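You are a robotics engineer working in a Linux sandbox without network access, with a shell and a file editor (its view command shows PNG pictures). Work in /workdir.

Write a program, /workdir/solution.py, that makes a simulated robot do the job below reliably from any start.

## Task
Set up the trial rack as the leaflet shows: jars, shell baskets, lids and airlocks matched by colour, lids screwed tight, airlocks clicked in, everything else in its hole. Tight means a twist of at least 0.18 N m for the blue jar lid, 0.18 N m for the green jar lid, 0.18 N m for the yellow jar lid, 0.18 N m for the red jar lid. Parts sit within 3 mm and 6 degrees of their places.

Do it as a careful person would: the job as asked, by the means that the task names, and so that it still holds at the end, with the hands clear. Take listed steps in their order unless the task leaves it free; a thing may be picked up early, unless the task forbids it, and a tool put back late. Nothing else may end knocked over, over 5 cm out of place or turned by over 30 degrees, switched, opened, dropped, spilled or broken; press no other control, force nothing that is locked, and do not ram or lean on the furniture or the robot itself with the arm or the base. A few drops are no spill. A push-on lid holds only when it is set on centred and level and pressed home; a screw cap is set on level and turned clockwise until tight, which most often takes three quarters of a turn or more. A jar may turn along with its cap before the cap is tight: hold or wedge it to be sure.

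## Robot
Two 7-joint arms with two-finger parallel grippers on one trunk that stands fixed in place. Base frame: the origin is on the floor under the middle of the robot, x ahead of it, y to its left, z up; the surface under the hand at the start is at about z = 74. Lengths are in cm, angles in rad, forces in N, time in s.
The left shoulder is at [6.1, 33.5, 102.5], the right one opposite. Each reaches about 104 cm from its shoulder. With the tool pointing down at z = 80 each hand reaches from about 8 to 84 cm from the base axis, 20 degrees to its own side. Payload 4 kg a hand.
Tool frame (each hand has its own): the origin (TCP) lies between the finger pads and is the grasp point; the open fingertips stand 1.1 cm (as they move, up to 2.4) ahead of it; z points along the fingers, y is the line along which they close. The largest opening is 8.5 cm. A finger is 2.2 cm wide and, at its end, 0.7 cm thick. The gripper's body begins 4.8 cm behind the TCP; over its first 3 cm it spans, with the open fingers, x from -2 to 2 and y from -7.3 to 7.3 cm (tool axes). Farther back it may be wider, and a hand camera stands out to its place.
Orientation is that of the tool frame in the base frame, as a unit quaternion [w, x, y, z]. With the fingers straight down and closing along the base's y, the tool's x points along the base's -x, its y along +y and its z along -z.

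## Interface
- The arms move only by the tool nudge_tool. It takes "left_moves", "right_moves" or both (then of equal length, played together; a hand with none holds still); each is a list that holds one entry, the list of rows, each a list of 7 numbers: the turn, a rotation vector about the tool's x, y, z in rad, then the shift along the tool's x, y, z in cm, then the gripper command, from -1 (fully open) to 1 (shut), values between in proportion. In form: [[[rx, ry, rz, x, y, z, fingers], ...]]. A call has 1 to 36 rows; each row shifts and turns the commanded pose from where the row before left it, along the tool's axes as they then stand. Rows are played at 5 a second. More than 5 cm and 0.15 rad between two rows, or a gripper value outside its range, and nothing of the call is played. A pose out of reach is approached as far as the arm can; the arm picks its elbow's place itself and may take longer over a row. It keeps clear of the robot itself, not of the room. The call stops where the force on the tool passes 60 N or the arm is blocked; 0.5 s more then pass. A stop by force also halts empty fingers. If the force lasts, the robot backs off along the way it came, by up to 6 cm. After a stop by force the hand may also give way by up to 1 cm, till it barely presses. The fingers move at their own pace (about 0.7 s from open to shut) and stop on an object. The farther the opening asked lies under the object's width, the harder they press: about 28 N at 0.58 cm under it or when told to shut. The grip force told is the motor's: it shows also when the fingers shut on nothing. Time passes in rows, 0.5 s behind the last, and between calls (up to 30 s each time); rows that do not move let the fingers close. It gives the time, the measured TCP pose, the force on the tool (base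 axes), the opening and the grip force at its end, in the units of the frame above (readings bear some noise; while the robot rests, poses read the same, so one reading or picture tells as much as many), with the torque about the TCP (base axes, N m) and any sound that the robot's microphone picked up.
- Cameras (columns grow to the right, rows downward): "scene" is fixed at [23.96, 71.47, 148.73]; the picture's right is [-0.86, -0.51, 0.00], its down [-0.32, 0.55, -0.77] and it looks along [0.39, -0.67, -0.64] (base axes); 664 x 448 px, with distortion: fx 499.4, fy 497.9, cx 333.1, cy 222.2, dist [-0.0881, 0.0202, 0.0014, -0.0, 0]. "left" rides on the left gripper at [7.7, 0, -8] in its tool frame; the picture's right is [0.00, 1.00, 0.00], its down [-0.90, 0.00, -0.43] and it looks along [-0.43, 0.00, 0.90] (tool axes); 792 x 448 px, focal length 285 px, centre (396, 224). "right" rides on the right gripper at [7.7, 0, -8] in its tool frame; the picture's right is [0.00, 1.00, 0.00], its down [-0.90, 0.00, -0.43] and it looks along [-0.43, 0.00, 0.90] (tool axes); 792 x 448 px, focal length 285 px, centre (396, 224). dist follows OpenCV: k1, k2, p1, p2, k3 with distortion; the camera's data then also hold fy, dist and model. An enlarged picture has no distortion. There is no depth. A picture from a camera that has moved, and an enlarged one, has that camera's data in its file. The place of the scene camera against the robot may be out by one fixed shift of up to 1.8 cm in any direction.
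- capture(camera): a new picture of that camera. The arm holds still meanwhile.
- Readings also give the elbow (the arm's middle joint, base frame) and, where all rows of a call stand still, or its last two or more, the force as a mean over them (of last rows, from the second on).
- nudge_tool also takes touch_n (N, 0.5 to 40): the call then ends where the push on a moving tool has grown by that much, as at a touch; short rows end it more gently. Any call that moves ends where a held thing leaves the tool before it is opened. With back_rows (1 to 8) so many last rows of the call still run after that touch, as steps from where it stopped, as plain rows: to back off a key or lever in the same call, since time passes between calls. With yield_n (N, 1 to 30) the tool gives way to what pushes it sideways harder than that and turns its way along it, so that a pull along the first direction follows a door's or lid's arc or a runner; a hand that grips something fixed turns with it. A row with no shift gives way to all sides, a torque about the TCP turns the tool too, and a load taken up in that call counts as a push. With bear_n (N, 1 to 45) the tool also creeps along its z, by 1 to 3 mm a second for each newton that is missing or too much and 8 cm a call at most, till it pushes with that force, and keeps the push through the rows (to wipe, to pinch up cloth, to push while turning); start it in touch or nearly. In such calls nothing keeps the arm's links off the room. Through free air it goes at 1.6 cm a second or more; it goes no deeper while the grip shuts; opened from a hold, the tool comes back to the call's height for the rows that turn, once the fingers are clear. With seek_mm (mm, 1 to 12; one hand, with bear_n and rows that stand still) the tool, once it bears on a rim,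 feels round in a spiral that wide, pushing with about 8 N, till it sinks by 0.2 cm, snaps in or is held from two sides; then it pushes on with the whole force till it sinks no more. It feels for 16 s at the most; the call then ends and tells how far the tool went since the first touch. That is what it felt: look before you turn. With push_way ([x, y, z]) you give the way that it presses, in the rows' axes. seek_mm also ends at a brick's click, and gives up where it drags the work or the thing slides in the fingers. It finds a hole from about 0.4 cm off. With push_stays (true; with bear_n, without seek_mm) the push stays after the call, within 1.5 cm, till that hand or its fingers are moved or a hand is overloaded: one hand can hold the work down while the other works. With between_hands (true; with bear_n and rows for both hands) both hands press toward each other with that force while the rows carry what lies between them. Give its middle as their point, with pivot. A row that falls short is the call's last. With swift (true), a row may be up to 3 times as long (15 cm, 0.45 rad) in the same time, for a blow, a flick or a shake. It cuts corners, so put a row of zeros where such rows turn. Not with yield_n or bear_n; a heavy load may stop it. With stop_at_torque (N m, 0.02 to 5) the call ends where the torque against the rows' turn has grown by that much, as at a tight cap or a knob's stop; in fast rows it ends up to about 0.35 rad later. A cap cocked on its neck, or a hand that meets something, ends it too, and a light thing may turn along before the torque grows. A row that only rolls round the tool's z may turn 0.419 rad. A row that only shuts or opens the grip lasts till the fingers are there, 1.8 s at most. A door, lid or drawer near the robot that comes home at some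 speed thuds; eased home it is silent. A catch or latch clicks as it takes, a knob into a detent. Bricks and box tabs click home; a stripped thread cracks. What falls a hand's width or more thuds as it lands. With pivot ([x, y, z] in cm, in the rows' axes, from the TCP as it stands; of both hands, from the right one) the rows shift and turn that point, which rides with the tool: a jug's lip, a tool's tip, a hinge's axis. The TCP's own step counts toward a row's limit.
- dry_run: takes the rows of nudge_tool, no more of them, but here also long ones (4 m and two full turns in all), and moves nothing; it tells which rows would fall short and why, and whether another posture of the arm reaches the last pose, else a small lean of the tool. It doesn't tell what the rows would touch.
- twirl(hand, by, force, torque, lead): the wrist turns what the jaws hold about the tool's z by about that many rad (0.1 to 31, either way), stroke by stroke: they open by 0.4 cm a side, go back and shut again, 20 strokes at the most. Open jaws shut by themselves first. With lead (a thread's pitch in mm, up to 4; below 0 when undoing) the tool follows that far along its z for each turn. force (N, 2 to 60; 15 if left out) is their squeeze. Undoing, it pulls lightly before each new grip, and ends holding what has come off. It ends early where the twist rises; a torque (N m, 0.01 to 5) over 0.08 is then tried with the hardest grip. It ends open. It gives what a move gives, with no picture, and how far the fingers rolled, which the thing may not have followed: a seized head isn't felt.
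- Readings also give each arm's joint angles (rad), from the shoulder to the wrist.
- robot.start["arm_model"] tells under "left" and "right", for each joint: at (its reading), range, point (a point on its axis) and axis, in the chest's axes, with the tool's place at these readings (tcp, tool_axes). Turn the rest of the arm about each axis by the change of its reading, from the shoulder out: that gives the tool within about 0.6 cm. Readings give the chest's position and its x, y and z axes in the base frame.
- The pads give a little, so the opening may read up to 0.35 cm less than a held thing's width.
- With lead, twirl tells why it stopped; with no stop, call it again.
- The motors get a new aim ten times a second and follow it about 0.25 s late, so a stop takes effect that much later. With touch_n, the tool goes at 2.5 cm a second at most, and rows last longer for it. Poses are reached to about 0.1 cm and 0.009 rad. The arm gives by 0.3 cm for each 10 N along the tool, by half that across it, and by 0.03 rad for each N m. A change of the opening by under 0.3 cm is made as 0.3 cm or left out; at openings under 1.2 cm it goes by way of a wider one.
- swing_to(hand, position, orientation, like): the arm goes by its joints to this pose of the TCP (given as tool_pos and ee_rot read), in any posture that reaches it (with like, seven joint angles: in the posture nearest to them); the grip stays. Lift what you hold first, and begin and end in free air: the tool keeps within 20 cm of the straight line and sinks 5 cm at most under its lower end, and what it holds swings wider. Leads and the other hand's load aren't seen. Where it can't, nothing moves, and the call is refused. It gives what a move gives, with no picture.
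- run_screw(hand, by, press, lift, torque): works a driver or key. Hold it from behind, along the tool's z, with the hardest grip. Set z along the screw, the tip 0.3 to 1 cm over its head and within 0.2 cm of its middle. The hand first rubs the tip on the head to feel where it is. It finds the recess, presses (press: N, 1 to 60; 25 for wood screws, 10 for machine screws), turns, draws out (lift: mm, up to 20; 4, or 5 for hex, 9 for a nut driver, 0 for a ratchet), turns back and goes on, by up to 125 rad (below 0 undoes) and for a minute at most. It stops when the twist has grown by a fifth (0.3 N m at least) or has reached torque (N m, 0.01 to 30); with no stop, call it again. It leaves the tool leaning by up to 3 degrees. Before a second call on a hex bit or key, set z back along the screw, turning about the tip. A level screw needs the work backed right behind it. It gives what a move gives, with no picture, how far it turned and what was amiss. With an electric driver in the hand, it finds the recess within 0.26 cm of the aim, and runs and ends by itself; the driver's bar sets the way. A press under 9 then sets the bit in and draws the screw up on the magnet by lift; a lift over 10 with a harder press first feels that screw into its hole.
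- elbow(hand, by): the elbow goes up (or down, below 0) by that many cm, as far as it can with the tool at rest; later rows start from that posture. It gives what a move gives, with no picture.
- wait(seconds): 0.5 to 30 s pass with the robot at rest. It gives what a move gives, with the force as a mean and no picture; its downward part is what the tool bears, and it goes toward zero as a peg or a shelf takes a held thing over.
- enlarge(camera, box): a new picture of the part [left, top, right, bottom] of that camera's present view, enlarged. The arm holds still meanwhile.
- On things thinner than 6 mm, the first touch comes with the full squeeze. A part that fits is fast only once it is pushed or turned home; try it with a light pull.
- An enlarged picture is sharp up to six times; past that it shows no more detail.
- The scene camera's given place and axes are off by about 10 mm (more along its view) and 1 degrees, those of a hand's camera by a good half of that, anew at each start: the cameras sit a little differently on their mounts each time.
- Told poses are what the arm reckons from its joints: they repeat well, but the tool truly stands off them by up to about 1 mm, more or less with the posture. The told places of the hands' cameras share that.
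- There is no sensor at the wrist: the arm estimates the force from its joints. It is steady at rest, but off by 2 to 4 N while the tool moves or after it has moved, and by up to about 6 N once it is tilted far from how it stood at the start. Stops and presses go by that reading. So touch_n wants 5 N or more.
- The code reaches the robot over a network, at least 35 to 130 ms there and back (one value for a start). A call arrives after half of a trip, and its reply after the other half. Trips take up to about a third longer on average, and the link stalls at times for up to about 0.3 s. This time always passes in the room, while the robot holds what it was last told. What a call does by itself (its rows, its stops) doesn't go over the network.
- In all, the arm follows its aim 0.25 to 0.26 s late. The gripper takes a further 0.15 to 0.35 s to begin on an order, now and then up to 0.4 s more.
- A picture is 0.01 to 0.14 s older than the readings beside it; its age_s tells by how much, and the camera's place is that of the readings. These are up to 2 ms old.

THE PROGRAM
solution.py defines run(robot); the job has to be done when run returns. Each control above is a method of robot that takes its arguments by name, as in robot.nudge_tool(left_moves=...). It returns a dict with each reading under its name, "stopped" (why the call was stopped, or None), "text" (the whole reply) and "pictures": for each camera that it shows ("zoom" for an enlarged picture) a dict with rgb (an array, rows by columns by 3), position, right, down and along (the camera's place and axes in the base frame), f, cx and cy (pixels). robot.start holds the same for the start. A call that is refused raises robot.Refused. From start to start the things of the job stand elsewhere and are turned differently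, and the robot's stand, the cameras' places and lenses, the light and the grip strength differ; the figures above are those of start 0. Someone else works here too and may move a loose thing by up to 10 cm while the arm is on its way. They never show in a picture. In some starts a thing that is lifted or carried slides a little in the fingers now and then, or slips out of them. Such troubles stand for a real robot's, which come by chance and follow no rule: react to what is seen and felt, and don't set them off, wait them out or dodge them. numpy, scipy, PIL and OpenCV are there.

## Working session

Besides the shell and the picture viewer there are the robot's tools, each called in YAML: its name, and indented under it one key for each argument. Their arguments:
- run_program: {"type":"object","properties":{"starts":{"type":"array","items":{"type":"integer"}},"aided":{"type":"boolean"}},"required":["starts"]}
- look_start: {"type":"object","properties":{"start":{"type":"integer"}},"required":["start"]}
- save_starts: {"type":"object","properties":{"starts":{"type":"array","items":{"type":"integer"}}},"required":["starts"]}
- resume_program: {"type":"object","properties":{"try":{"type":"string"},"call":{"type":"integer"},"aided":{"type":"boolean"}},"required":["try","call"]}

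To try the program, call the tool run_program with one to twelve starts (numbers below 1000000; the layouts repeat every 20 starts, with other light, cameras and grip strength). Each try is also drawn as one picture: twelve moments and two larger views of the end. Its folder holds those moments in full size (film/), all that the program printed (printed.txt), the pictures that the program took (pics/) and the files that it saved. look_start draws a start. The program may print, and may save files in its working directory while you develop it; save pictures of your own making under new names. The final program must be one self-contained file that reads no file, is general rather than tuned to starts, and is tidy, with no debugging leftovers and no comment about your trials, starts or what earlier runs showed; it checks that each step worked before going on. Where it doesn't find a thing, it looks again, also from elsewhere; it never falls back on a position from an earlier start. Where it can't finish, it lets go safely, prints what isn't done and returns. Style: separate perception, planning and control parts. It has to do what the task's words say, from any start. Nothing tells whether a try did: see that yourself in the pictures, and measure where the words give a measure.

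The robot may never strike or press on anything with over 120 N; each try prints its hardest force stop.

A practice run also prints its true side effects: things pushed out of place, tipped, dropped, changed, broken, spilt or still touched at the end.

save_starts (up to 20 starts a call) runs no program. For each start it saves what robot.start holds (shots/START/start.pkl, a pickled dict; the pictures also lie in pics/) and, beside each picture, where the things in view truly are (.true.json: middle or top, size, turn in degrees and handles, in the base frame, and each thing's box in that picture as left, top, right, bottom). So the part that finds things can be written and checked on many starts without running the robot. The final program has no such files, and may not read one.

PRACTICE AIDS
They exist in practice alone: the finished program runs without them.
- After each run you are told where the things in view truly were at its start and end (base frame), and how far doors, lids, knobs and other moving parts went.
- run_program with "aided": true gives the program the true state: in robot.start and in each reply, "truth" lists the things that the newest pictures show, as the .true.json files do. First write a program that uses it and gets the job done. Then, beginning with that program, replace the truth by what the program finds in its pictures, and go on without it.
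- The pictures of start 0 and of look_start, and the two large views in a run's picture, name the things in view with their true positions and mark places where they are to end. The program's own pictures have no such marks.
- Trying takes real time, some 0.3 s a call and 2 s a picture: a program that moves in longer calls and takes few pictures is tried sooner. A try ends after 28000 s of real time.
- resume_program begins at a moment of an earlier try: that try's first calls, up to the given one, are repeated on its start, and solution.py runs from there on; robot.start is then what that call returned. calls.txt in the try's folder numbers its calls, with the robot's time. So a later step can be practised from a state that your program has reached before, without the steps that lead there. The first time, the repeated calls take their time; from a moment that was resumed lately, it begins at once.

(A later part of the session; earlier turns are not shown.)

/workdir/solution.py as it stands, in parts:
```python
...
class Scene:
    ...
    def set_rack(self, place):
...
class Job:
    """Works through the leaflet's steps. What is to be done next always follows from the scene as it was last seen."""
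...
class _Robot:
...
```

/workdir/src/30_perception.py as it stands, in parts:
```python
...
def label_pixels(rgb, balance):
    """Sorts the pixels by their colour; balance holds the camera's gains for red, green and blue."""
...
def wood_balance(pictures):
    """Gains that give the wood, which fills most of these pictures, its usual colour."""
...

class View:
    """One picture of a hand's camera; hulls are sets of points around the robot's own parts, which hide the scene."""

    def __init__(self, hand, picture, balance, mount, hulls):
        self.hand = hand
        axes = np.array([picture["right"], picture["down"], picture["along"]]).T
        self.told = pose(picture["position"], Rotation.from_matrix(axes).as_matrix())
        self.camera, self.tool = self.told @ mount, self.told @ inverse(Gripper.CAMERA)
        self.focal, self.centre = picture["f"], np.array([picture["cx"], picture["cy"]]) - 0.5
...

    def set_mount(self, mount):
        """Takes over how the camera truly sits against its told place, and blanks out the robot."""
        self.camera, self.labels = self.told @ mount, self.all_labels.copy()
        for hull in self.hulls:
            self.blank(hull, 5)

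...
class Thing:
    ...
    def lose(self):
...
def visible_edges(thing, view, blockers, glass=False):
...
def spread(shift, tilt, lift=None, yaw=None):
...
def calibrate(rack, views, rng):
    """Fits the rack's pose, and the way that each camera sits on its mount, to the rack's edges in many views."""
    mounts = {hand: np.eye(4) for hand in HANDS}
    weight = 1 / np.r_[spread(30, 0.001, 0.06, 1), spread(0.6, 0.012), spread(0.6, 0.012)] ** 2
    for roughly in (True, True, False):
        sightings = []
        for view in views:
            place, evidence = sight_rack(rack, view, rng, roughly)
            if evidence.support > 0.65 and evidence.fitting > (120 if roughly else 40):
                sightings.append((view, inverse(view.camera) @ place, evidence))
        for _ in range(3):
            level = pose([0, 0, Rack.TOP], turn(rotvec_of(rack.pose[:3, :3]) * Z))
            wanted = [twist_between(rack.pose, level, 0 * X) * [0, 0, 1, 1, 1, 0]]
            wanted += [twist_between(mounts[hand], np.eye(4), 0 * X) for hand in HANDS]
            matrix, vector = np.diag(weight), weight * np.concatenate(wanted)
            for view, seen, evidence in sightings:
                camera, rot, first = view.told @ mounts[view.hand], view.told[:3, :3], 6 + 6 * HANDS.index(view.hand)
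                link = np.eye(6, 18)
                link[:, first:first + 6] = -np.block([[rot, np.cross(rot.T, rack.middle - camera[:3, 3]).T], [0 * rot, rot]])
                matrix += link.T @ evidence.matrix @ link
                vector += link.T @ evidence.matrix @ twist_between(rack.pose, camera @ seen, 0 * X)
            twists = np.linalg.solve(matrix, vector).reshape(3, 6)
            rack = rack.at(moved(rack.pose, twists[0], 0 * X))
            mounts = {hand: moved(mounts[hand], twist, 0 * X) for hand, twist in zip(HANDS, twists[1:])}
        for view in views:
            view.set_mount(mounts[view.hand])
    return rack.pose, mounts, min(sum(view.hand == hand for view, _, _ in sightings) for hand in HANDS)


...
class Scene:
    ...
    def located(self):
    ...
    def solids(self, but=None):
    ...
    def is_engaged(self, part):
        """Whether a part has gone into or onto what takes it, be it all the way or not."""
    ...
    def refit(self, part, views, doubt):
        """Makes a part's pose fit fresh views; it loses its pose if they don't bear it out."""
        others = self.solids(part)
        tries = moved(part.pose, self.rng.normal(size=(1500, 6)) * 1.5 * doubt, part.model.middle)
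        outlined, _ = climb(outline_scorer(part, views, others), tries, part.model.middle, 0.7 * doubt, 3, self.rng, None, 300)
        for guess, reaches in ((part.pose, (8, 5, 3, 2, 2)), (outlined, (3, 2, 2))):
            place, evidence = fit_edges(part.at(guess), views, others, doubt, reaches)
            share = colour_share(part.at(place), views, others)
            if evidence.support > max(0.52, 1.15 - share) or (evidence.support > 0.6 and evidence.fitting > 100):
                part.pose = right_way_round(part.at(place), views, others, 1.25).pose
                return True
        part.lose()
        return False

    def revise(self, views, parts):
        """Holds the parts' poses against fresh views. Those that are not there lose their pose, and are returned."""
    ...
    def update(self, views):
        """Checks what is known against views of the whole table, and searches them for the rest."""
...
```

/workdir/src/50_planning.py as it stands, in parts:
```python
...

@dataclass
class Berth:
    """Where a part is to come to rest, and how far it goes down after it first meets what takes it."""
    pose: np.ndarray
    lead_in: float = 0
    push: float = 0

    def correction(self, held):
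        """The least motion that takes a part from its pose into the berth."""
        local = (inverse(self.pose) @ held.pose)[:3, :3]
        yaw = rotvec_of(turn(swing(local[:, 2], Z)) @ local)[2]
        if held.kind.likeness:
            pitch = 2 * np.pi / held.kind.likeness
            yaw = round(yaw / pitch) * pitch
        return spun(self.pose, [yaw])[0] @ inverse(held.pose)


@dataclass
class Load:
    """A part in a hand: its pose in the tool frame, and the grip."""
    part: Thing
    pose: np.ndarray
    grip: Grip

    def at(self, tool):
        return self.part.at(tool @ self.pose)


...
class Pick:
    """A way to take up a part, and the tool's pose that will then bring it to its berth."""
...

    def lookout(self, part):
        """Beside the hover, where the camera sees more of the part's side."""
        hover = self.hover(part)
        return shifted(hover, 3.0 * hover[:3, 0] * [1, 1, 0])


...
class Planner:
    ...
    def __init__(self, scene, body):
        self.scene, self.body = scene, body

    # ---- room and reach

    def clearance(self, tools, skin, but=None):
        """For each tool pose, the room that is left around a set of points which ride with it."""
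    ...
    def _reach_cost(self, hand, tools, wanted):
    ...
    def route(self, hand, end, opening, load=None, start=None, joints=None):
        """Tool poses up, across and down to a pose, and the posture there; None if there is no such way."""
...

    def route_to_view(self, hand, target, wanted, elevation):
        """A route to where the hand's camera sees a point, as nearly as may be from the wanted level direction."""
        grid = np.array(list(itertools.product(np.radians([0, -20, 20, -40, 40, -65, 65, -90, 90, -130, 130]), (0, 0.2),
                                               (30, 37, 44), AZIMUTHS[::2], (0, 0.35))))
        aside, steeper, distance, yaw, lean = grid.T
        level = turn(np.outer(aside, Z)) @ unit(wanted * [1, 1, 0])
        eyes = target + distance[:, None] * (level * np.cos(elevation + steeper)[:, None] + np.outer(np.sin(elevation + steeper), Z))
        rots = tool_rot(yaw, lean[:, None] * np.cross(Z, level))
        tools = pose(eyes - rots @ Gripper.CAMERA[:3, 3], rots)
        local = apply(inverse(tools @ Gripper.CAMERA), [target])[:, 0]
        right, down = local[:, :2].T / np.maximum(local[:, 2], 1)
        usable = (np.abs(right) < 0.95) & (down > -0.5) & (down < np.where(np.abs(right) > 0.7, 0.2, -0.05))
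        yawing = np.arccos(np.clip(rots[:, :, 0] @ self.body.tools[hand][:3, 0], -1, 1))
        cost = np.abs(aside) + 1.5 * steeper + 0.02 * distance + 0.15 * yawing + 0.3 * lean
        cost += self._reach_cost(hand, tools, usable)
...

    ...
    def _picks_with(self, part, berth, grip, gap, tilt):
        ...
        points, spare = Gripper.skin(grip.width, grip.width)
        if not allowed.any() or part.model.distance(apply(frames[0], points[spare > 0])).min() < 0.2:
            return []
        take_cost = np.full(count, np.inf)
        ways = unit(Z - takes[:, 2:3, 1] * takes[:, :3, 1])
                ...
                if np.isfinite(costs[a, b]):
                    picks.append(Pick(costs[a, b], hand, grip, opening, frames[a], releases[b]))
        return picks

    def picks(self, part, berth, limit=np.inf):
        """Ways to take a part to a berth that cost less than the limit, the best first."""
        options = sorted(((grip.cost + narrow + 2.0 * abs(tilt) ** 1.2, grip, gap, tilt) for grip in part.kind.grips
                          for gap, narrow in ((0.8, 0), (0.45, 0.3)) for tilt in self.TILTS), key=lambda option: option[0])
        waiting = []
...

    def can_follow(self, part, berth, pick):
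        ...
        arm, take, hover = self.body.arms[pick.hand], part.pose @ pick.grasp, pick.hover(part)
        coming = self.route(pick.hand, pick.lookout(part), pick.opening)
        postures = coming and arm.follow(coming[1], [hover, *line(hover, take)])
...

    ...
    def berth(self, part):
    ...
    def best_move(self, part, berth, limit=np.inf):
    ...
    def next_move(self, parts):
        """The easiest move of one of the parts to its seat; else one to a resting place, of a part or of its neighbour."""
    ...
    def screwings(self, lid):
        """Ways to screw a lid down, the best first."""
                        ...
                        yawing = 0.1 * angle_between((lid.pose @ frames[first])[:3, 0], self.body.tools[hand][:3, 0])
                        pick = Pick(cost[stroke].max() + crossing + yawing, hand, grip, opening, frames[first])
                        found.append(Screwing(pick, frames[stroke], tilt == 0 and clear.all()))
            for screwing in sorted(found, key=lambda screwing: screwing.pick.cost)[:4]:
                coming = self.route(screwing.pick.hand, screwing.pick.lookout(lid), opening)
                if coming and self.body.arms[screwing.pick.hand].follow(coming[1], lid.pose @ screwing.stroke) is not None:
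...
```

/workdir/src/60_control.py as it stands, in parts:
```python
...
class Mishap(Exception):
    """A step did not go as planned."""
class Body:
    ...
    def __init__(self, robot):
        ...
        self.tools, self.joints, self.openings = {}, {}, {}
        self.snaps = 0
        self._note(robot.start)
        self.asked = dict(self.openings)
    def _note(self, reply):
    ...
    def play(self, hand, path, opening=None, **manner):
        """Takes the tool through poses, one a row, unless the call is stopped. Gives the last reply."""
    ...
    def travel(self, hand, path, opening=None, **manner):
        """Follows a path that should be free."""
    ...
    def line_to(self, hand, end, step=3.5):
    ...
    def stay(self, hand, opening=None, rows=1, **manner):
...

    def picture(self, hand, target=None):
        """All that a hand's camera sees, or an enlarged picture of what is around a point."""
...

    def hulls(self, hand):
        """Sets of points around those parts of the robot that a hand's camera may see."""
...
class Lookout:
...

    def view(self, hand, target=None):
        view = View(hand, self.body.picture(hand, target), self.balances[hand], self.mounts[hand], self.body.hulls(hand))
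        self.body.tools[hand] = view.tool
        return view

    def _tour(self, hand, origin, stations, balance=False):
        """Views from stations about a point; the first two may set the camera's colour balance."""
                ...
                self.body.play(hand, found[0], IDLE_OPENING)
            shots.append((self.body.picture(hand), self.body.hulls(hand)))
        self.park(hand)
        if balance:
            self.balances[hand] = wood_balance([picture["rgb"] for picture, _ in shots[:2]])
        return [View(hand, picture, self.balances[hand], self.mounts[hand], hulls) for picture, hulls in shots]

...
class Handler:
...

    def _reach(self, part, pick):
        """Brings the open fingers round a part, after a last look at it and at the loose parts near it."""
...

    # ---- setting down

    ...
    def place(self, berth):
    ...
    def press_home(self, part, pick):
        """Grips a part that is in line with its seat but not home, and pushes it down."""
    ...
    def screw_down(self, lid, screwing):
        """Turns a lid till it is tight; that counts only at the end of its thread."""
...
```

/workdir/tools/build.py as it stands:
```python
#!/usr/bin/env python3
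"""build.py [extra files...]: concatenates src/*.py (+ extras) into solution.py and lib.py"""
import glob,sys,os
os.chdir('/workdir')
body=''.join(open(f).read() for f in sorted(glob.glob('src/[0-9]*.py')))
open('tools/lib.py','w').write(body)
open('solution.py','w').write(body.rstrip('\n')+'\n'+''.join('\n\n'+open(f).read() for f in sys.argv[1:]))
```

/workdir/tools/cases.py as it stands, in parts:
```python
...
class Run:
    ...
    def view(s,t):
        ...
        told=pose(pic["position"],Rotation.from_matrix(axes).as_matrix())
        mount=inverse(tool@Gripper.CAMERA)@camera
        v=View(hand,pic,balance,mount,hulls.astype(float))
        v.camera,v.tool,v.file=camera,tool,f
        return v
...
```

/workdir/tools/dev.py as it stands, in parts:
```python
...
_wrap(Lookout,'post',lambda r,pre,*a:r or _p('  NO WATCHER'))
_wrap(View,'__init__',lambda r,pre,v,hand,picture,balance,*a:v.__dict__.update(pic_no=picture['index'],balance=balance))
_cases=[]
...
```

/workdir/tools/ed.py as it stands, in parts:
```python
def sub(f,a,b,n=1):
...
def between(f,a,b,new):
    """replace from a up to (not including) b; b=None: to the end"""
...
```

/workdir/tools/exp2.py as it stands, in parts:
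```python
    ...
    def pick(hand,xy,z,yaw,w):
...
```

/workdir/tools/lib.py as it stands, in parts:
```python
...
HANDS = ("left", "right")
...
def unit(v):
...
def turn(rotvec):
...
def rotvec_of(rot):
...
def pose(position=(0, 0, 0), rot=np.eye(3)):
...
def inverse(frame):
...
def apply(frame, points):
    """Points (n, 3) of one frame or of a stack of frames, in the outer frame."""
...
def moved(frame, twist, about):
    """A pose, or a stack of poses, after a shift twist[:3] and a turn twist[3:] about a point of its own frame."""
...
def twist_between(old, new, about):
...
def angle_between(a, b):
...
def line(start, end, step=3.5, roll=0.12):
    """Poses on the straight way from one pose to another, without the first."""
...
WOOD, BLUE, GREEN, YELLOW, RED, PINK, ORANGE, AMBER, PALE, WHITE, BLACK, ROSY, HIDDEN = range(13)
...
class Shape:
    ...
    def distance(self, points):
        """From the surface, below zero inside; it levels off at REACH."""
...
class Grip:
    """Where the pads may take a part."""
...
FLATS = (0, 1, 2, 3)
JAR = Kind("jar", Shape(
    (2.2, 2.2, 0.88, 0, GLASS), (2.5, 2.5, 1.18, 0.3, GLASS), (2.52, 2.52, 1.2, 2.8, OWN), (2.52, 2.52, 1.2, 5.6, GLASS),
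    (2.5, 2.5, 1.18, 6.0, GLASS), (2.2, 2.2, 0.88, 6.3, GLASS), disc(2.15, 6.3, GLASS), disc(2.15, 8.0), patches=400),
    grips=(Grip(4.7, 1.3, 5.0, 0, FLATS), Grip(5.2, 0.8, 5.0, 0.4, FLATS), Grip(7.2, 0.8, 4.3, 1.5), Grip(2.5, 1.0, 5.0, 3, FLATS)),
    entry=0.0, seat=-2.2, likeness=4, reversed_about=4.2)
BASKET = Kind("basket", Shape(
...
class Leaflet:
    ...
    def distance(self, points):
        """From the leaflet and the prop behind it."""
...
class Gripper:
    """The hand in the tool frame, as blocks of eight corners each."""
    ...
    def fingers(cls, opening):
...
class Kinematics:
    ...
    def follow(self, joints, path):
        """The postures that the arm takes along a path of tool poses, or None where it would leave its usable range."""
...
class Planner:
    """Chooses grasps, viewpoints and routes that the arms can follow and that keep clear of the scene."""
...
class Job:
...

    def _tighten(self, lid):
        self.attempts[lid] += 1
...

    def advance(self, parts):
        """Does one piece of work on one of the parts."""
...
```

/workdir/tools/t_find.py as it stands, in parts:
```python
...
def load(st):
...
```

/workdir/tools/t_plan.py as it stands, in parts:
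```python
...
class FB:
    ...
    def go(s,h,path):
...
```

```bash
cd /workdir; cat tools/ed.py; cat > /tmp/e.py <<'E'
import sys; sys.path.insert(0,'tools')
from ed import *
# ---- told mount
between('30','class View:','    def set_mount','''@dataclass
class Shot:
    """A picture of a hand's camera, with that camera's told pose, the tool's, and sets of points around the robot's parts."""
    hand: str
    picture: dict
    told: np.ndarray
    tool: np.ndarray
    hulls: np.ndarray


class View:
    """A shot with its pixels sorted by colour, and its camera's true pose."""

    def __init__(self, shot, balance, mount):
        self.hand, self.told, self.tool, self.hulls = shot.hand, shot.told, shot.tool, shot.hulls
        self.focal, self.centre = shot.picture["f"], np.array([shot.picture["cx"], shot.picture["cy"]]) - 0.5
        self.rgb = np.ascontiguousarray(shot.picture["rgb"], np.uint8)
        self.all_labels = label_pixels(self.rgb.astype(np.float32), balance)
        self.all_labels[[0, -1]] = self.all_labels[:, [0, -1]] = HIDDEN
        self.set_mount(mount)

''')
sub('30','spread(0.6, 0.012), spread(0.6, 0.012)] ** 2','spread(0.6, 0.012, 1.0), spread(0.6, 0.012, 1.0)] ** 2')
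sub('60','''        self.snaps = 0
        self._note(robot.start)''','''        self.snaps, self.camera_offsets = 0, {hand: [] for hand in HANDS}
        self._note(robot.start)''')
between('60','    def picture(self, hand','    def hulls(self','''    def _picture(self, hand, target):
        if target is None:
            return self._note(self.robot.capture(camera=hand))["pictures"][hand]
        local = apply(inverse(self.tools[hand] @ Gripper.CAMERA), [target])[0]
        half = self.PICTURE / 2 / np.clip(local[2] / Gripper.FOCAL / 0.045, 1.2, 5)
        centre = np.clip(local[:2] / local[2] * Gripper.FOCAL + self.PICTURE / 2, half, self.PICTURE - half)
        box = np.r_[centre - half, centre + half].round().astype(int).tolist()
        return self._note(self.robot.enlarge(camera=hand, box=box))["pictures"]["zoom"]

    def shoot(self, hand, target=None):
        """All that a hand's camera sees, or what is around a point, enlarged. The camera's pose is told with less
        noise than the tool's, so the tool's is taken from it, by their mean offset."""
        picture = self._picture(hand, target)
        told = pose(picture["position"], Rotation.from_matrix(np.transpose([picture[way] for way in ("right", "down", "along")])).as_matrix())
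        self.camera_offsets[hand].append(twist_between(Gripper.CAMERA, inverse(self.tools[hand]) @ told, 0 * X))
        self.tools[hand] = told @ inverse(moved(Gripper.CAMERA, np.mean(self.camera_offsets[hand], axis=0), 0 * X))
        return Shot(hand, picture, told, self.tools[hand], self._hulls(hand))

''')
sub('60','def hulls(self','def _hulls(self')
between('60','    def view(self, hand','    def _tour','''    def view(self, hand, target=None):
        return View(self.body.shoot(hand, target), self.balances[hand], self.mounts[hand])

''')
sub('60','shots.append((self.body.picture(hand), self.body.hulls(hand)))','shots.append(self.body.shoot(hand))')
sub('60','wood_balance([picture["rgb"] for picture, _ in shots[:2]])','wood_balance([shot.picture["rgb"] for shot in shots[:2]])')
sub('60','[View(hand, picture, self.balances[hand], self.mounts[hand], hulls) for picture, hulls in shots]','[View(shot, self.balances[hand], self.mounts[hand]) for shot in shots]')
# ---- lookout
between('50','    def lookout(self, part):','@dataclass\nclass Move','\n')
sub('50','''    def route_to_view(self''','''    def lookout(self, part, pick):
        """A pose beside the pick's hover from which the hand's camera sees the part's side well."""
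        hover = pick.hover(part)
        steps = np.array(list(itertools.product((3, 6, 9, 0, -4, -8), (0, 7, -7), [0])))
        tools = pose(hover[:3, 3] + steps @ hover[:3, :3].T * [1, 1, 0], hover[:3, :3])
        cameras, skin = tools @ Gripper.CAMERA, Gripper.skin(pick.opening, pick.opening)
        right, down, along = apply(inverse(cameras), [part.middle])[:, 0].T
        usable = (np.abs(right) < 0.7 * along) & (down > -0.5 * along) & (down < np.where(steps[:, 1] == 0, 0.42, 0.1) * along)
        usable &= np.minimum(self.clearance(tools, skin), self.clearance((tools + hover) / 2, skin)) > 1.0
        slant = np.arccos(np.abs(unit(part.middle - cameras[:, :3, 3]) @ part.pose[:3, 2]))
        cost = 10 * np.maximum(0.52 - slant, 0) + 0.03 * np.linalg.norm(steps - steps[0], axis=1)
        cost += self._reach_cost(pick.hand, tools, usable)
        return tools[cost.argmin()] if np.isfinite(cost).any() else hover

    def route_to_view(self''')
sub('50','pick.lookout(part)','self.lookout(part, pick)')
sub('50','screwing.pick.lookout(lid)','self.lookout(lid, screwing.pick)')
# ---- pads
sub('50','''        if not allowed.any() or part.model.distance(apply(frames[0], points[spare > 0])).min() < 0.2:
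            return []
''','''        allowed[allowed] = np.all(part.model.distance(apply(frames[allowed], points)) > np.where(spare > 0, 0.2, -0.15), axis=1)
        if not allowed.any():
            return []
''')
sub('20','''    grips=(Grip(4.7, 1.3, 5.0, 0, FLATS), Grip(5.2, 0.8, 5.0, 0.4, FLATS), Grip(7.2, 0.8, 4.3, 1.5), Grip(2.5, 1.0, 5.0, 3, FLATS)),
''','''    grips=(Grip(4.7, 1.3, 5.0, 0, FLATS), Grip(5.2, 0.8, 5.0, 0.4, FLATS), Grip(7.2, 0.8, 4.3, 1.5), Grip(7.7, 0.8, 4.3, 2),
           Grip(2.5, 1.0, 5.0, 3, FLATS)),
''')
# ---- setbacks
sub('50','''    grip: Grip
    opening: float
''','''    grip: Grip
    tilt: float
    opening: float
''')
sub('50','Pick(costs[a, b], hand, grip, opening,','Pick(costs[a, b], hand, grip, tilt, opening,')
sub('50','Pick(cost[stroke].max() + crossing + yawing, hand, grip, opening, frames[first])','Pick(cost[stroke].max() + crossing + yawing, hand, grip, tilt, opening, frames[first])')
sub('50','''        self.scene, self.body = scene, body

''','''        self.scene, self.body = scene, body
        self.setbacks = []          # each a part as it lay, and the pick that did not work on it

''')
sub('50','''    def picks(self, part, berth, limit=np.inf):
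        """Ways to take a part to a berth that cost less than the limit, the best first."""
        options = sorted(((grip.cost + narrow + 2.0 * abs(tilt) ** 1.2, grip, gap, tilt) for grip in part.kind.grips
''','''    def failed_picks(self, part):
        """Those that have been tried in vain on a part where it now is."""
        return [pick for then, pick in self.setbacks if then.name == part.name and np.linalg.norm(then.middle - part.middle) < 1.5]

    def _grip_cost(self, part, grip, tilt):
        doubt = sum(1.5 / (1 + 4 * abs(tilt - pick.tilt)) for pick in self.failed_picks(part) if pick.grip == grip)
        return grip.cost + 2.0 * abs(tilt) ** 1.2 + doubt

    def picks(self, part, berth, limit=np.inf):
        """Ways to take a part to a berth that cost less than the limit, the best first."""
        options = sorted(((self._grip_cost(part, grip, tilt) + narrow, grip, gap, tilt) for grip in part.kind.grips
''')
between('60','    def _reach(self, part, pick):','    # ---- setting down','''    def _last_look(self, part):
        """Fits a part to a close view. Gives those of it and its loose neighbours that are not where they were."""
        scene, view, axis = self.scene, self.lookout.view(self.hand), part.pose[:3, 2]
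        lost = scene.revise([view], [other for other in scene.located() if other is not part and not scene.is_engaged(other)
                                     and np.linalg.norm(other.middle - part.middle) < 18])
        doubt = spread(0.3, 0.002, 0.03, 0.06) if axis[2] > 0.999 else spread(0.3, 0.03, 0.1, 0.06)
        stayed = scene.refit(part, [view], doubt) and angle_between(axis, part.pose[:3, 2]) < 0.4
        return lost + [part] * (not stayed)

    def _reach(self, part, pick):
        """Brings the open fingers round a part. Where the last look has raised doubts before, and a survey has
        then found the part in the same place, that survey counts."""
        body, hand, surveyed = self.body, pick.hand, {each: each.pose for each in self.scene.parts}
        self.hand, is_confirmed = hand, bool(self.planner.failed_picks(part))
        found = self.planner.route(hand, self.planner.lookout(part, pick), pick.opening)
        if not found:
            raise Mishap(f"there is no way to the {part.name}")
        body.travel(hand, found[0], pick.opening)
        for lost in self._last_look(part):
            if not is_confirmed:
                raise Mishap(f"the {lost.name} is not where it was")
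            lost.pose = surveyed[lost]
        body.travel(hand, body.line_to(hand, pick.hover(part)))
        if body.play(hand, body.line_to(hand, part.pose @ pick.grasp, 0.48), touch_n=self.TOUCH + 2)["stopped"]:
            part.lose()
            raise Mishap(f"the fingers met something on their way to the {part.name}")

    def take(self, part, pick):
        self._reach(part, pick)
        self.body.stay(self.hand, 0)
        if abs(self.body.openings[self.hand] - pick.grip.width + 0.1) > 0.35:
            self.body.stay(self.hand, pick.opening)
            part.lose()
            raise Mishap(f"the fingers did not get hold of the {part.name}")
        self.load, part.pose = Load(part, inverse(pick.grasp), pick.grip), None
        self.scene.handled.add(part)
        self.scene.fastened.discard(part)

''')
between('70','    def _tighten(self','    def advance','''    @contextlib.contextmanager
    def _trying(self, part, pick):
        """Lets the planner know if a pick ends in a mishap."""
        before = part.at(part.pose)
        try:
            yield
        except Mishap:
            self.planner.setbacks.append((before, pick))
            raise

    def _tighten(self, lid):
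        self.attempts[lid] += 1
        screwing = next(self.planner.screwings(lid), None)
        if screwing:
            with self._trying(lid, screwing.pick):
                self.handler.screw_down(lid, screwing)

    def _press(self, part):
        self.attempts[part] += 1
        move = self.planner.best_move(part, self.planner.berth(part))
        if move:
            with self._trying(part, move.pick):
                self.handler.press_home(part, move.pick)

    def _transfer(self, parts):
        move = self.planner.next_move(parts)
        self.attempts.update([move.part] if move and move.part in parts else parts)
        if not move:
            raise Mishap(f"there is no way to take up the {parts[0].name}")
        with self._trying(move.part, move.pick):
            self.handler.take(move.part, move.pick)
            self.handler.place(move.berth)

''')
E
python3 /tmp/e.py; sed -n 44,62p src/50_planning.py; grep -n "View(" tools/*.py | cut -c1-160
```

```text
def sub(f,a,b,n=1):
    import glob
    f=glob.glob(f'/workdir/src/{f}*.py')[0] if '/' not in f else f
    s=open(f).read(); assert s.count(a)>=1,(f,a); assert n==0 or s.count(a)==1,('many',f,a); open(f,'w').write(s.replace(a,b))
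def between(f,a,b,new):
    """replace from a up to (not including) b; b=None: to the end"""
    import glob
    f=glob.glob(f'/workdir/src/{f}*.py')[0] if '/' not in f else f
    s=open(f).read(); i=s.index(a); j=len(s) if b is None else s.index(b,i); open(f,'w').write(s[:i]+new+s[j:])
    """A way to take up a part, and the tool's pose that will then bring it to its berth."""
    cost: float
    hand: str
    grip: Grip
    tilt: float
    opening: float
    grasp: np.ndarray           # the tool's pose in the part's frame
    release: np.ndarray = None

    def hover(self, part):
        """The tool's pose over the part. From there it comes down as steeply as it can with the part between its pads."""
        tool = part.pose @ self.grasp
        way = unit(Z - tool[2, 1] * tool[:3, 1])
        height = max(apply(part.pose, part.model.skin)[:, 2].max() + 5.0, TRAVEL_FLOOR + 2.0)
        return shifted(tool, (height - tool[2, 3]) / way[2] * way)


@dataclass
class Move:
tools/cases.py:22:        v=View(hand,pic,balance,mount,hulls.astype(float))
tools/data.py:10:    tool=View(h,p,bal,mount,[]).tool
tools/data.py:11:    return View(h,p,bal,mount,apply(tool,Gripper.fingers(opening).reshape(-1,3)).reshape(-1,8,3))
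tools/lib.py:1693:        view = View(hand, self.body.picture(hand, target), self.balances[hand], self.mounts[hand], self.body.hulls(hand))
tools/lib.py:1710:        return [View(hand, picture, self.balances[hand], self.mounts[hand], hulls) for picture, hulls in shots]
tools/t_held.py:7:    hand=f[4:]; v=View(hand,pic(f'/workdir/runs/006_start0/pics/{f}.png'),w,bal[hand],M[hand])
```

```bash
cd /workdir; cat tools/data.py; cat > /tmp/e.py <<'E'
import sys; sys.path.insert(0,'tools')
from ed import *
sub('30','''        others = self.solids(part)
        tries = moved(part.pose''','''        others = self.solids(part)
        if sum(len(visible_edges(part, view, others).points) for view in views) < 12:
            return True
        tries = moved(part.pose''')
sub('30','''"""Makes a part's pose fit fresh views; it loses its pose if they don't bear it out."""''','''"""Makes a part's pose fit fresh views, if they show enough; it loses its pose if they don't bear it out."""''')
sub('tools/cases.py','''        mount=inverse(tool@Gripper.CAMERA)@camera
        v=View(hand,pic,balance,mount,hulls.astype(float))
''','''        mount=inverse(told)@camera
        v=View(Shot(hand,pic,told,tool,hulls.astype(float)),balance,mount)
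''')
sub('tools/dev.py',"lambda r,pre,v,hand,picture,balance,*a:v.__dict__.update(pic_no=picture['index'],balance=balance)","lambda r,pre,v,shot,balance,*a:v.__dict__.update(pic_no=shot.picture['index'],balance=balance)")
sub('tools/data.py','''    tool=View(h,p,bal,mount,[]).tool
    return View(h,p,bal,mount,apply(tool,Gripper.fingers(opening).reshape(-1,3)).reshape(-1,8,3))''','''    told=pose(p["position"],Rotation.from_matrix(np.transpose([p[w] for w in ("right","down","along")])).as_matrix()); tool=told@inverse(Gripper.CAMERA)
    return View(Shot(h,p,told,tool,apply(tool,Gripper.fingers(opening).reshape(-1,3)).reshape(-1,8,3)),bal,mount)''')
E
python3 /tmp/e.py; python3 tools/build.py tools/dev.py; ls tools; cat tools/t_plan.py 2>/dev/null | head -60
```

```text
import sys,glob,time,json,pickle,os; sys.path.insert(0,'/workdir/tools')
from lib import *
import lib
np.set_printoptions(precision=3,suppress=True,linewidth=170)
PAL=np.array([[60,60,60],[255,80,0],[0,200,0],[0,255,255],[0,0,255],[200,120,255],[0,130,255],[0,70,120],[170,170,170],[255,255,255],[0,0,0],[120,120,255],[120,0,120]],np.uint8)
def rundir(st): return glob.glob(f'/workdir/runs/{st}' if '_' in str(st) else f'/workdir/runs/00[789]_start{st}')[0]
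def pic(f):
    p=json.load(open(f[:-4]+'.json')); p['rgb']=cv2.imread(f)[:,:,::-1].copy(); return p
def mkview(h,p,opening,bal,mount):
    tool=View(h,p,bal,mount,[]).tool
    return View(h,p,bal,mount,apply(tool,Gripper.fingers(opening).reshape(-1,3)).reshape(-1,8,3))
def survey(st,n=6):
    r=rundir(st); out=[]; bals={}
    for h in HANDS:
        fs=sorted(glob.glob(f'{r}/pics/*_{h}.png'))[1:n+1]; ps=[pic(f) for f in fs]
        bals[h]=wood_balance([p['rgb'] for p in ps[:2]])
        for f,p in zip(fs,ps):
            v=mkview(h,p,1.4,bals[h],np.eye(4)); v.file=f; out.append(v)
    return out,bals
def truth(st):
    log=pickle.load(open(rundir(st)+'/log.pkl','rb')); T={}
    for n,kw,r,p in log:
        for t in r.get('truth',[]): T.setdefault(t['name'],t)
    return T
def draw(view,things,k=2,blockers=(),reach=2,im=None):
    if im is None: im=cv2.resize(view.rgb[:,:,::-1],None,fx=k,fy=k,interpolation=cv2.INTER_CUBIC)
    for t in things:
        if t.pose is None: continue
        e=visible_edges(t,view,[b for b in blockers if b.name!=t.name])
        if len(e.points)==0: continue
        n,o,_,ex=trace_edges(e,view,reach); ex=~ex; at=view.project(e.points)
        for p,oo,x in zip(at,o,ex):
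            c=(0,255,0) if abs(oo)<0.6 else (0,255,255) if abs(oo)<1.3 else (255,255,0) if x else (255,0,255)
            cv2.circle(im,tuple(np.round(((p+.5)*k-.5)*16).astype(int)),16,c,-1,cv2.LINE_AA,4)
    return im
b_held.py
b_slip.py
ba.py
build.py
cases.py
colstat.py
data.py
dev.py
ed.py
exp2.py
exp3.py
exp4.py
exp_base.py
exp_lid.py
exp_rig.py
gaps.py
lab.py
lib.py
mont.py
prof.py
py
t_find.py
t_held.py
t_lab.py
t_leaf.py
t_mk.py
t_mk2.py
t_ov.py
t_plan.py
t_rack.py
t_reach.py
t_ref.py
from data import *
cal=pickle.load(open('/tmp/cal.pkl','rb'))
class FB:
    def __init__(s,start):
        s.arms={h:Kinematics(h,start) for h in HANDS}; s.tools={}; s.joints={}; s.asked={h:1.4 for h in HANDS}
        for h in HANDS: s.park(h)
    def park(s,h):
        s.tools[h]=PARKS[h]; q,m=s.arms[h].solve(s.tools[h]); s.joints[h]=q[0]; assert m[0]>0
    def go(s,h,path):
        q=s.arms[h].follow(s.joints[h],path); s.joints[h]=q[-1]; s.tools[h]=path[-1]
def scene(st):
    S=Scene(np.random.default_rng(0)); S.set_rack(cal[st][0]); S.leaflet.pose,P=pickle.load(open(f'/tmp/found{st}.pkl','rb'))
    for p in S.parts: p.pose=P[p.name]
    return S
def simulate(S,B,V=False):
    PL=Planner(S,B); msg=[]
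    for step in STEPS:
        todo=[p for p in S.parts if p.kind in step and p.pose is not None and not S.is_seated(p)]; n=0
        while todo:
            for h in HANDS: B.park(h)
            t=time.time(); mv=PL.next_move(todo); n+=1
            if not mv or n>10:
                msg.append('NONE '+','.join(p.name for p in todo)); 
                for p in todo: p.pose=S.seat(p)
                break
            p,pick,berth=mv.part,mv.pick,mv.berth; h=pick.hand; t1=time.time()
            hov=pick.hover(p); B.go(h,PL.route(h,hov,pick.opening)[0]); B.go(h,line(hov,p.pose@pick.grasp))
            load=Load(p,inverse(pick.grasp),pick.grip); p.pose=None
            path=PL.route_to_berth(h,load,berth); B.go(h,path); t2=time.time()
            held=load.at(B.tools[h]); o=other_hand(h)
            w=B.tools[h][:3,1]*np.sign(B.tools[h][1,1]*SIDE[o]-.3*B.tools[h][0,1]+1e-9)
            view=PL.route_to_view(o,held.pose[:3,3],unit(w-0.3*X),0.7)
            tilt=np.degrees(np.arccos(np.clip(-pick.grasp[2,2],-1,1)))
            va=None
            if view is not None:
                e=(view[-1]@Gripper.CAMERA)[:3,3]-held.middle; va=(round(np.degrees(angle_between(e*[1,1,0],w*[1,1,0]))),round(np.linalg.norm(e)))
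            line_=f'{p.name} {h[0]} c{pick.cost:.1f} tilt{tilt:.0f} g{p.kind.grips.index(pick.grip)} o{pick.opening} rows{len(path)} view{va} t{t1-t:.1f}/{t2-t1:.1f}/{time.time()-t2:.1f}'+('' if berth.lead_in else f' REST {berth.pose[:3,3].round(0)} {berth.pose[:3,2].round(1)}')
            if V or pick.cost>2.0 or not berth.lead_in or (view is None): msg.append(line_)
            if PL.route(h,PARKS[h],5) is None: msg.append('no park route '+p.name)
            p.pose=berth.pose
            if berth.lead_in: todo.remove(p)
            if p.kind is LID and berth.lead_in:
                for h in HANDS: B.park(h)
                sc=next(PL.screwings(p),None)
                if sc is None or not sc.upright: msg.append(f'screw {p.name} '+('NONE' if sc is None else f'tilt {np.degrees(np.arccos(-sc.stroke[0][2,2])):.0f}'))
                p.pose=shifted(p.pose,-0.65*Z)
    return msg
if __name__=='__main__':
  for st in map(int,sys.argv[1:]):
    t0=time.time(); msg=simulate(scene(st),FB(pickle.load(open(f'/workdir/shots/{st%20}/start.pkl','rb'))),'V' in os.environ)
    print(st,'%.0fs'%(time.time()-t0),*msg,sep='\n    ',flush=True)
```

```bash
cd /workdir; ls /tmp/cal.pkl /tmp/found*.pkl | wc -l; python3 - <<'E'
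import sys; sys.path.insert(0,'tools')
from ed import *
sub('tools/t_plan.py',"hov=pick.hover(p); B.go(h,PL.route(h,hov,pick.opening)[0]); ","""hov=pick.hover(p); lo=PL.lookout(p,pick); sl=np.degrees(np.arccos(abs(unit(p.middle-(lo@Gripper.CAMERA)[:3,3])@p.pose[:3,2])))
            if sl<27 or np.linalg.norm(lo-hov)>6.5 or np.linalg.norm(lo-hov)<1: msg.append(f'  look {p.name} slant {sl:.0f} {(inverse(hov)@lo)[:3,3].round(0)}')
            B.go(h,PL.route(h,lo,pick.opening)[0]); B.go(h,line(lo,hov)); """)
sub('tools/t_plan.py',"PL=Planner(S,B); msg=[]","PL=Planner(S,B); msg=[]")
E
cd tools; (./py t_plan.py 20 21 22 23 24 25 26 27 28 29 > /tmp/p1.txt 2>&1 &  ./py t_plan.py 30 31 32 33 34 35 36 37 38 39 > /tmp/p2.txt 2>&1; wait); cat /tmp/p1.txt /tmp/p2.txt | cut -c1-150
```

```text
21
20
    24s
      look red jar slant 25 [0. 7. 1.]
      look red basket slant 26 [5. 0. 2.]
      look red lid slant 25 [5. 0. 2.]
21
    23s
      look yellow jar slant 34 [0. 0. 0.]
    yellow jar l c5.0 tilt75 g3 o5.9 rows19 view(17, 42) t2.1/0.2/0.1
22
    24s
      look red basket slant 26 [5. 0. 2.]
    blue basket l c2.5 tilt62 g0 o6.0 rows22 view(17, 42) t1.3/0.4/0.1
      look blue lid slant 24 [ 3. -7. -0.]
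23
    71s
      look green lid slant 34 [ 3. -7.  0.]
    red airlock r c4.4 tilt90 g1 o4.6 rows34 view(0, 35) t5.5/0.4/0.1
    blue airlock r c5.2 tilt105 g1 o4.6 rows23 view(67, 46) t40.4/0.2/0.4 REST [ 47. -29.  76.] [-0. -1.  0.]
24
    19s
      look blue lid slant 34 [ 3. -7.  0.]
      look yellow lid slant 34 [3. 7. 0.]
      look red lid slant 34 [ 3. -7.  0.]
25
    15s
      look blue lid slant 34 [ 3. -7. -0.]
      look green lid slant 34 [3. 7. 0.]
      look yellow lid slant 34 [ 3.  7. -0.]
26
    20s
      look red basket slant 26 [ 5. -0.  2.]
      look blue basket slant 45 [0. 0. 0.]
    blue basket l c2.5 tilt62 g0 o6.0 rows21 view(17, 42) t0.7/0.2/0.1
      look red lid slant 25 [5. 0. 2.]
27
    44s
      look blue jar slant 23 [-6.  7. -3.]
      look green jar slant 27 [5. 0. 2.]
      look yellow jar slant 23 [-6. -7. -3.]
      look red basket slant 25 [-5. -7. -4.]
    screw blue lid tilt 6
    screw green lid tilt 6
      look red lid slant 21 [-6. -7. -3.]
      look blue airlock slant 26 [5. 0. 2.]
      look green airlock slant 25 [ 5. -0.  2.]
      look yellow airlock slant 22 [-6.  7. -3.]
28
    77s
      look blue jar slant 23 [-6. -7. -3.]
      look yellow lid slant 34 [ 3.  7. -0.]
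      look red lid slant 34 [ 3. -7.  0.]
      look blue airlock slant 26 [5. 0. 2.]
      look green airlock slant 88 [0. 0. 0.]
    green airlock l c7.8 tilt135 g1 o4.6 rows23 viewNone t50.9/0.3/0.7 REST [48. 41. 76.] [0. 1. 0.]
    no park route green airlock
      look green airlock slant 68 [0. 0. 0.]
      look cup slant 33 [ 3. -7.  0.]
29
    18s
      look green lid slant 34 [ 3. -7.  0.]
      look red lid slant 34 [ 3. -7.  0.]
      look marker slant 29 [0. 0. 0.]
30
    22s
      look blue jar slant 23 [-6. -7. -3.]
      look blue airlock slant 26 [5. 0. 2.]
31
    26s
      look yellow jar slant 27 [ 5. -0.  2.]
      look red basket slant 26 [ 5. -0.  2.]
      look red lid slant 25 [5. 0. 2.]
      look yellow airlock slant 26 [5. 0. 2.]
32
    83s
      look blue jar slant 23 [-6. -7. -3.]
      look green lid slant 52 [ 9. -0.  1.]
      look red lid slant 34 [ 3. -7. -0.]
      look blue airlock slant 64 [0. 0. 0.]
    blue airlock r c4.5 tilt90 g1 o4.6 rows26 view(17, 42) t1.3/0.3/0.1
    no park route blue airlock
      look bottle slant 67 [0. 0. 0.]
    bottle r c3.6 tilt90 g0 o5.8 rows24 view(47, 46) t58.1/0.2/0.1 REST [ 42. -11.  77.] [-0. -1.  0.]
      look cup slant 34 [ 3. -7.  0.]
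33
    123s
      look green lid slant 34 [ 3. -7. -0.]
      look yellow lid slant 34 [3. 7. 0.]
    red airlock r c4.5 tilt90 g1 o4.6 rows37 view(3, 35) t6.7/0.7/0.2
      look green airlock slant 64 [0. 0. 0.]
    green airlock l c4.2 tilt90 g1 o4.6 rows22 view(8, 30) t41.2/0.2/0.7 REST [48. 38. 76.] [0. 1. 0.]
    green airlock l c1.7 tilt30 g1 o4.6 rows22 viewNone t2.5/0.3/0.1
      look cup slant 66 [0. 0. 0.]
    cup l c3.7 tilt90 g0 o5.0 rows23 view(43, 38) t50.2/0.2/0.6 REST [48. 37. 77.] [0. 1. 0.]
      look cup slant 69 [0. 0. 0.]
34
    47s
      look blue lid slant 34 [ 3. -7. -0.]
      look green lid slant 54 [9. 0. 1.]
    blue airlock r c4.2 tilt90 g1 o4.6 rows30 view(17, 42) t10.1/0.3/0.1
35
    21s
      look red jar slant 25 [ 0. -7.  1.]
      look green airlock slant 49 [0. 0. 0.]
    green airlock l c2.8 tilt62 g1 o4.6 rows25 view(17, 42) t1.3/0.3/0.1
36
    44s
    blue jar r c3.3 tilt75 g0 o6.6 rows22 view(8, 37) t20.6/0.2/0.1 REST [53. 22. 77.] [-0. -1.  0.]
    blue jar l c2.1 tilt50 g0 o6.6 rows20 view(0, 35) t0.8/0.2/0.1
      look blue basket slant 31 [-0. -7.  0.]
      look red lid slant 27 [-8.  7.  0.]
      look bottle slant 43 [ 9. -0.  0.]
37
    22s
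      look blue jar slant 23 [-6. -7. -3.]
      look green lid slant 53 [9. 0. 1.]
      look blue airlock slant 26 [5. 0. 2.]
38
    36s
      look blue jar slant 23 [-6. -7. -3.]
      look red jar slant 29 [-8. -7. -2.]
      look yellow jar slant 27 [ 5. -0.  2.]
      look red basket slant 23 [-6. -7. -3.]
      look blue lid slant 29 [ 9. -0. -0.]
    screw green lid tilt 10
      look red lid slant 21 [-6. -7. -3.]
      look blue airlock slant 25 [5. 0. 2.]
      look yellow airlock slant 26 [5. 0. 2.]
    red airlock r c3.9 tilt90 g1 o4.6 rows40 view(10, 42) t3.2/0.7/0.1
39
    22s
      look red basket slant 26 [5. 0. 2.]
    blue basket l c2.5 tilt62 g0 o6.0 rows23 view(17, 42) t0.9/0.2/0.1
      look red lid slant 25 [5. 0. 2.]
```

```bash
cd /workdir; python3 - <<'E'
import sys; sys.path.insert(0,'tools')
from ed import *
between('50','    def lookout(self, part, pick):','    def route_to_view','''    def lookout(self, part, pick):
        """A pose near the pick's hover from which the hand's camera sees the part well; of a jar, only the side tells."""
        hover, skin = pick.hover(part), Gripper.skin(pick.opening, pick.opening)
        ahead, aside, pitch = np.array(list(itertools.product((3, 6, 0, -4), (0, 7, -7), (0, 0.3, -0.3, 0.6, -0.6)))).T
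        shifts = (np.outer(ahead, hover[:3, 0]) + np.outer(aside, hover[:3, 1])) * [1, 1, 0]
        tools, halfway = (pose(hover[:3, 3] + share * shifts, hover[:3, :3] @ turn(np.outer(share * pitch, Y))) for share in (1, 0.5))
        cameras = tools @ Gripper.CAMERA
        right, down, along = apply(inverse(cameras), [part.middle])[:, 0].T
        usable = (np.abs(right) < 0.7 * along) & (down > -0.5 * along) & (down < np.where(aside == 0, 0.42, 0.1) * along)
        slant = np.arccos(np.abs(unit(part.middle - cameras[:, :3, 3]) @ part.pose[:3, 2]))
        cost = 10 * np.maximum((0.52 if part.kind is JAR else 0.3) - slant, 0) + 0.04 * np.hypot(ahead - 3, aside) + 0.7 * np.abs(pitch)
        cost += self._reach_cost(pick.hand, tools, usable)
        return next((tools[k] for k in np.argsort(cost)[:np.isfinite(cost).sum()]
                     if self.clearance(np.array([tools[k], halfway[k]]), skin).min() > 1.0), hover)

''')
sub('50','''        coming = self.route(pick.hand, self.lookout(part, pick), pick.opening)
        postures = coming and arm.follow(coming[1], [hover, *line(hover, take)])''','''        lookout = self.lookout(part, pick)
        coming = self.route(pick.hand, lookout, pick.opening)
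        postures = coming and arm.follow(coming[1], [*line(lookout, hover), *line(hover, take)])''')
sub('tools/t_plan.py',"if sl<27 or np.linalg.norm(lo-hov)>6.5 or np.linalg.norm(lo-hov)<1: msg.append(f'  look {p.name} slant {sl:.0f} {(inverse(hov)@lo)[:3,3].round(0)}')","if sl<(28 if p.kind is JAR else 17) or np.linalg.norm(lo-hov)>6.5 or np.linalg.norm(lo-hov)<.01: msg.append(f'  look {p.name} slant {sl:.0f} {(inverse(hov)@lo)[:3,3].round(0)} {rotvec_of((inverse(hov)@lo)[:3,:3])[1]:.1f}')")
E
python3 tools/build.py tools/dev.py; cd tools; (./py t_plan.py 20 21 22 23 24 25 26 27 28 29 > /tmp/p1.txt 2>&1 &  ./py t_plan.py 30 31 32 33 34 35 36 37 38 39 > /tmp/p2.txt 2>&1; wait); cat /tmp/p1.txt /tmp/p2.txt | cut -c1-150
```

```text
20
    22s
      look red jar slant 25 [0. 7. 1.] 0.0
21
    18s
      look yellow jar slant 34 [0. 0. 0.] 0.0
    yellow jar l c5.0 tilt75 g3 o5.9 rows19 view(17, 42) t1.8/0.2/0.1
22
    25s
    blue basket l c2.5 tilt62 g0 o6.0 rows22 view(17, 42) t1.1/0.2/0.1
      look blue lid slant 20 [-4. -7.  0.] 0.0
23
    60s
    red airlock r c4.4 tilt90 g1 o4.6 rows34 view(0, 35) t4.0/0.4/0.1
    blue airlock r c5.2 tilt105 g1 o4.6 rows23 view(67, 46) t38.1/0.1/0.1 REST [ 47. -29.  76.] [-0. -1.  0.]
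24
    11s
      look red lid slant 29 [ 0. -7.  0.] 0.0
25
    13s
26
    14s
      look blue basket slant 45 [0. 0. 0.] 0.0
    blue basket l c2.5 tilt62 g0 o6.0 rows21 view(17, 42) t0.4/0.1/0.1
27
    37s
      look green jar slant 29 [-0. -7.  0.] -0.3
    screw blue lid tilt 6
    screw green lid tilt 6
28
    77s
      look green airlock slant 88 [0. 0. 0.] 0.0
    green airlock l c7.8 tilt135 g1 o4.6 rows23 viewNone t53.3/0.2/0.4 REST [48. 41. 76.] [0. 1. 0.]
    no park route green airlock
29
    18s
      look green lid slant 34 [ 3. -7.  0.] 0.0
      look marker slant 29 [0. 0. 0.] 0.0
30
    20s
31
    26s
32
    81s
      look blue airlock slant 64 [0. 0. 0.] 0.0
    blue airlock r c4.5 tilt90 g1 o4.6 rows26 view(17, 42) t1.2/0.3/0.1
    no park route blue airlock
      look bottle slant 67 [0. 0. 0.] 0.0
    bottle r c3.6 tilt90 g0 o5.8 rows24 view(47, 46) t57.2/0.2/0.1 REST [ 42. -11.  77.] [-0. -1.  0.]
33
    121s
    red airlock r c4.5 tilt90 g1 o4.6 rows37 view(3, 35) t6.1/0.6/0.1
      look green airlock slant 64 [0. 0. 0.] 0.0
    green airlock l c4.2 tilt90 g1 o4.6 rows22 view(8, 30) t38.0/0.2/0.5 REST [48. 38. 76.] [0. 1. 0.]
    green airlock l c1.7 tilt30 g1 o4.6 rows22 viewNone t2.0/0.5/0.2
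    cup l c3.7 tilt90 g0 o5.0 rows23 view(43, 38) t53.1/0.2/0.5 REST [48. 37. 77.] [0. 1. 0.]
34
    49s
    blue airlock r c4.2 tilt90 g1 o4.6 rows30 view(17, 42) t11.2/0.3/0.1
35
    19s
      look red jar slant 25 [ 0. -7.  1.] 0.0
      look green airlock slant 49 [0. 0. 0.] 0.0
    green airlock l c2.8 tilt62 g1 o4.6 rows25 view(17, 42) t1.3/0.3/0.1
36
    34s
    blue jar r c3.3 tilt75 g0 o6.6 rows22 view(8, 37) t17.5/0.1/0.1 REST [53. 22. 77.] [-0. -1.  0.]
    blue jar l c2.1 tilt50 g0 o6.6 rows20 view(0, 35) t0.4/0.1/0.1
      look red lid slant 20 [-4. -7. -1.] 0.0
      look marker slant 29 [0. 0. 0.] 0.0
37
    16s
38
    30s
      look red jar slant 28 [-4. -0. -1.] 0.6
    screw green lid tilt 10
    red airlock r c3.9 tilt90 g1 o4.6 rows40 view(10, 42) t2.4/0.5/0.1
39
    21s
    blue basket l c2.5 tilt62 g0 o6.0 rows23 view(17, 42) t1.1/0.2/0.1
```

```bash
cd /workdir; cat > tools/t_smoke.py <<'E'
import sys,pickle,os
os.chdir('/tmp')
src=open('/workdir/solution.py').read(); G={'__name__':'solution'}
import types; m=types.ModuleType('solution'); sys.modules['solution']=m; exec(compile(src,'solution.py','exec'),m.__dict__)
import numpy as np
s=pickle.load(open('/workdir/shots/74/start.pkl','rb'))
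class R:
    start=s
    class Refused(Exception): pass
    def capture(self,camera): return dict(s,pictures={camera:dict(s['pictures'][camera])})
    def enlarge(self,camera,box): return dict(s,pictures={'zoom':dict(s['pictures'][camera])})
r=m._Robot(R()) if hasattr(m,'_Robot') else R()
job=m.Job(r)
job.lookout.balances={h:np.ones(3,'f4') for h in m.HANDS}
for h in m.HANDS:
    v=job.lookout.view(h); v=job.lookout.view(h,np.array([50,0,75.])); print(v.tool[:3,3],s[h+'_tool_pos'])
job.scene.set_rack(m.pose([59,0,77.9]))
p=job.scene.parts[0]; p.pose=m.pose([50,-22,74.9]); job.handler.hand='right'
print([x.name for x in job.handler._last_look(p)])
p.pose=m.pose([50,-22,74.9]); mv=job.planner.next_move([p]); print(mv.pick.grip,mv.pick.tilt)
try:
    with job._trying(p,mv.pick): raise m.Mishap('x')
except m.Mishap: pass
mv=job.planner.next_move([p]); print(mv.pick.grip,mv.pick.tilt)
E
python3 tools/t_smoke.py
```

```text
[ 48.83  23.71 105.54] [48.83, 23.71, 105.54]
[ 47.03 -27.27 103.08] [47.03, -27.27, 103.08]
['blue jar']
Grip(height=5.2, overlap=0.8, width=5.0, cost=0.4, quarters=(0, 1, 2, 3)) 0.0
Grip(height=4.7, overlap=1.3, width=5.0, cost=0, quarters=(0, 1, 2, 3)) 0.5235987755982988
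```

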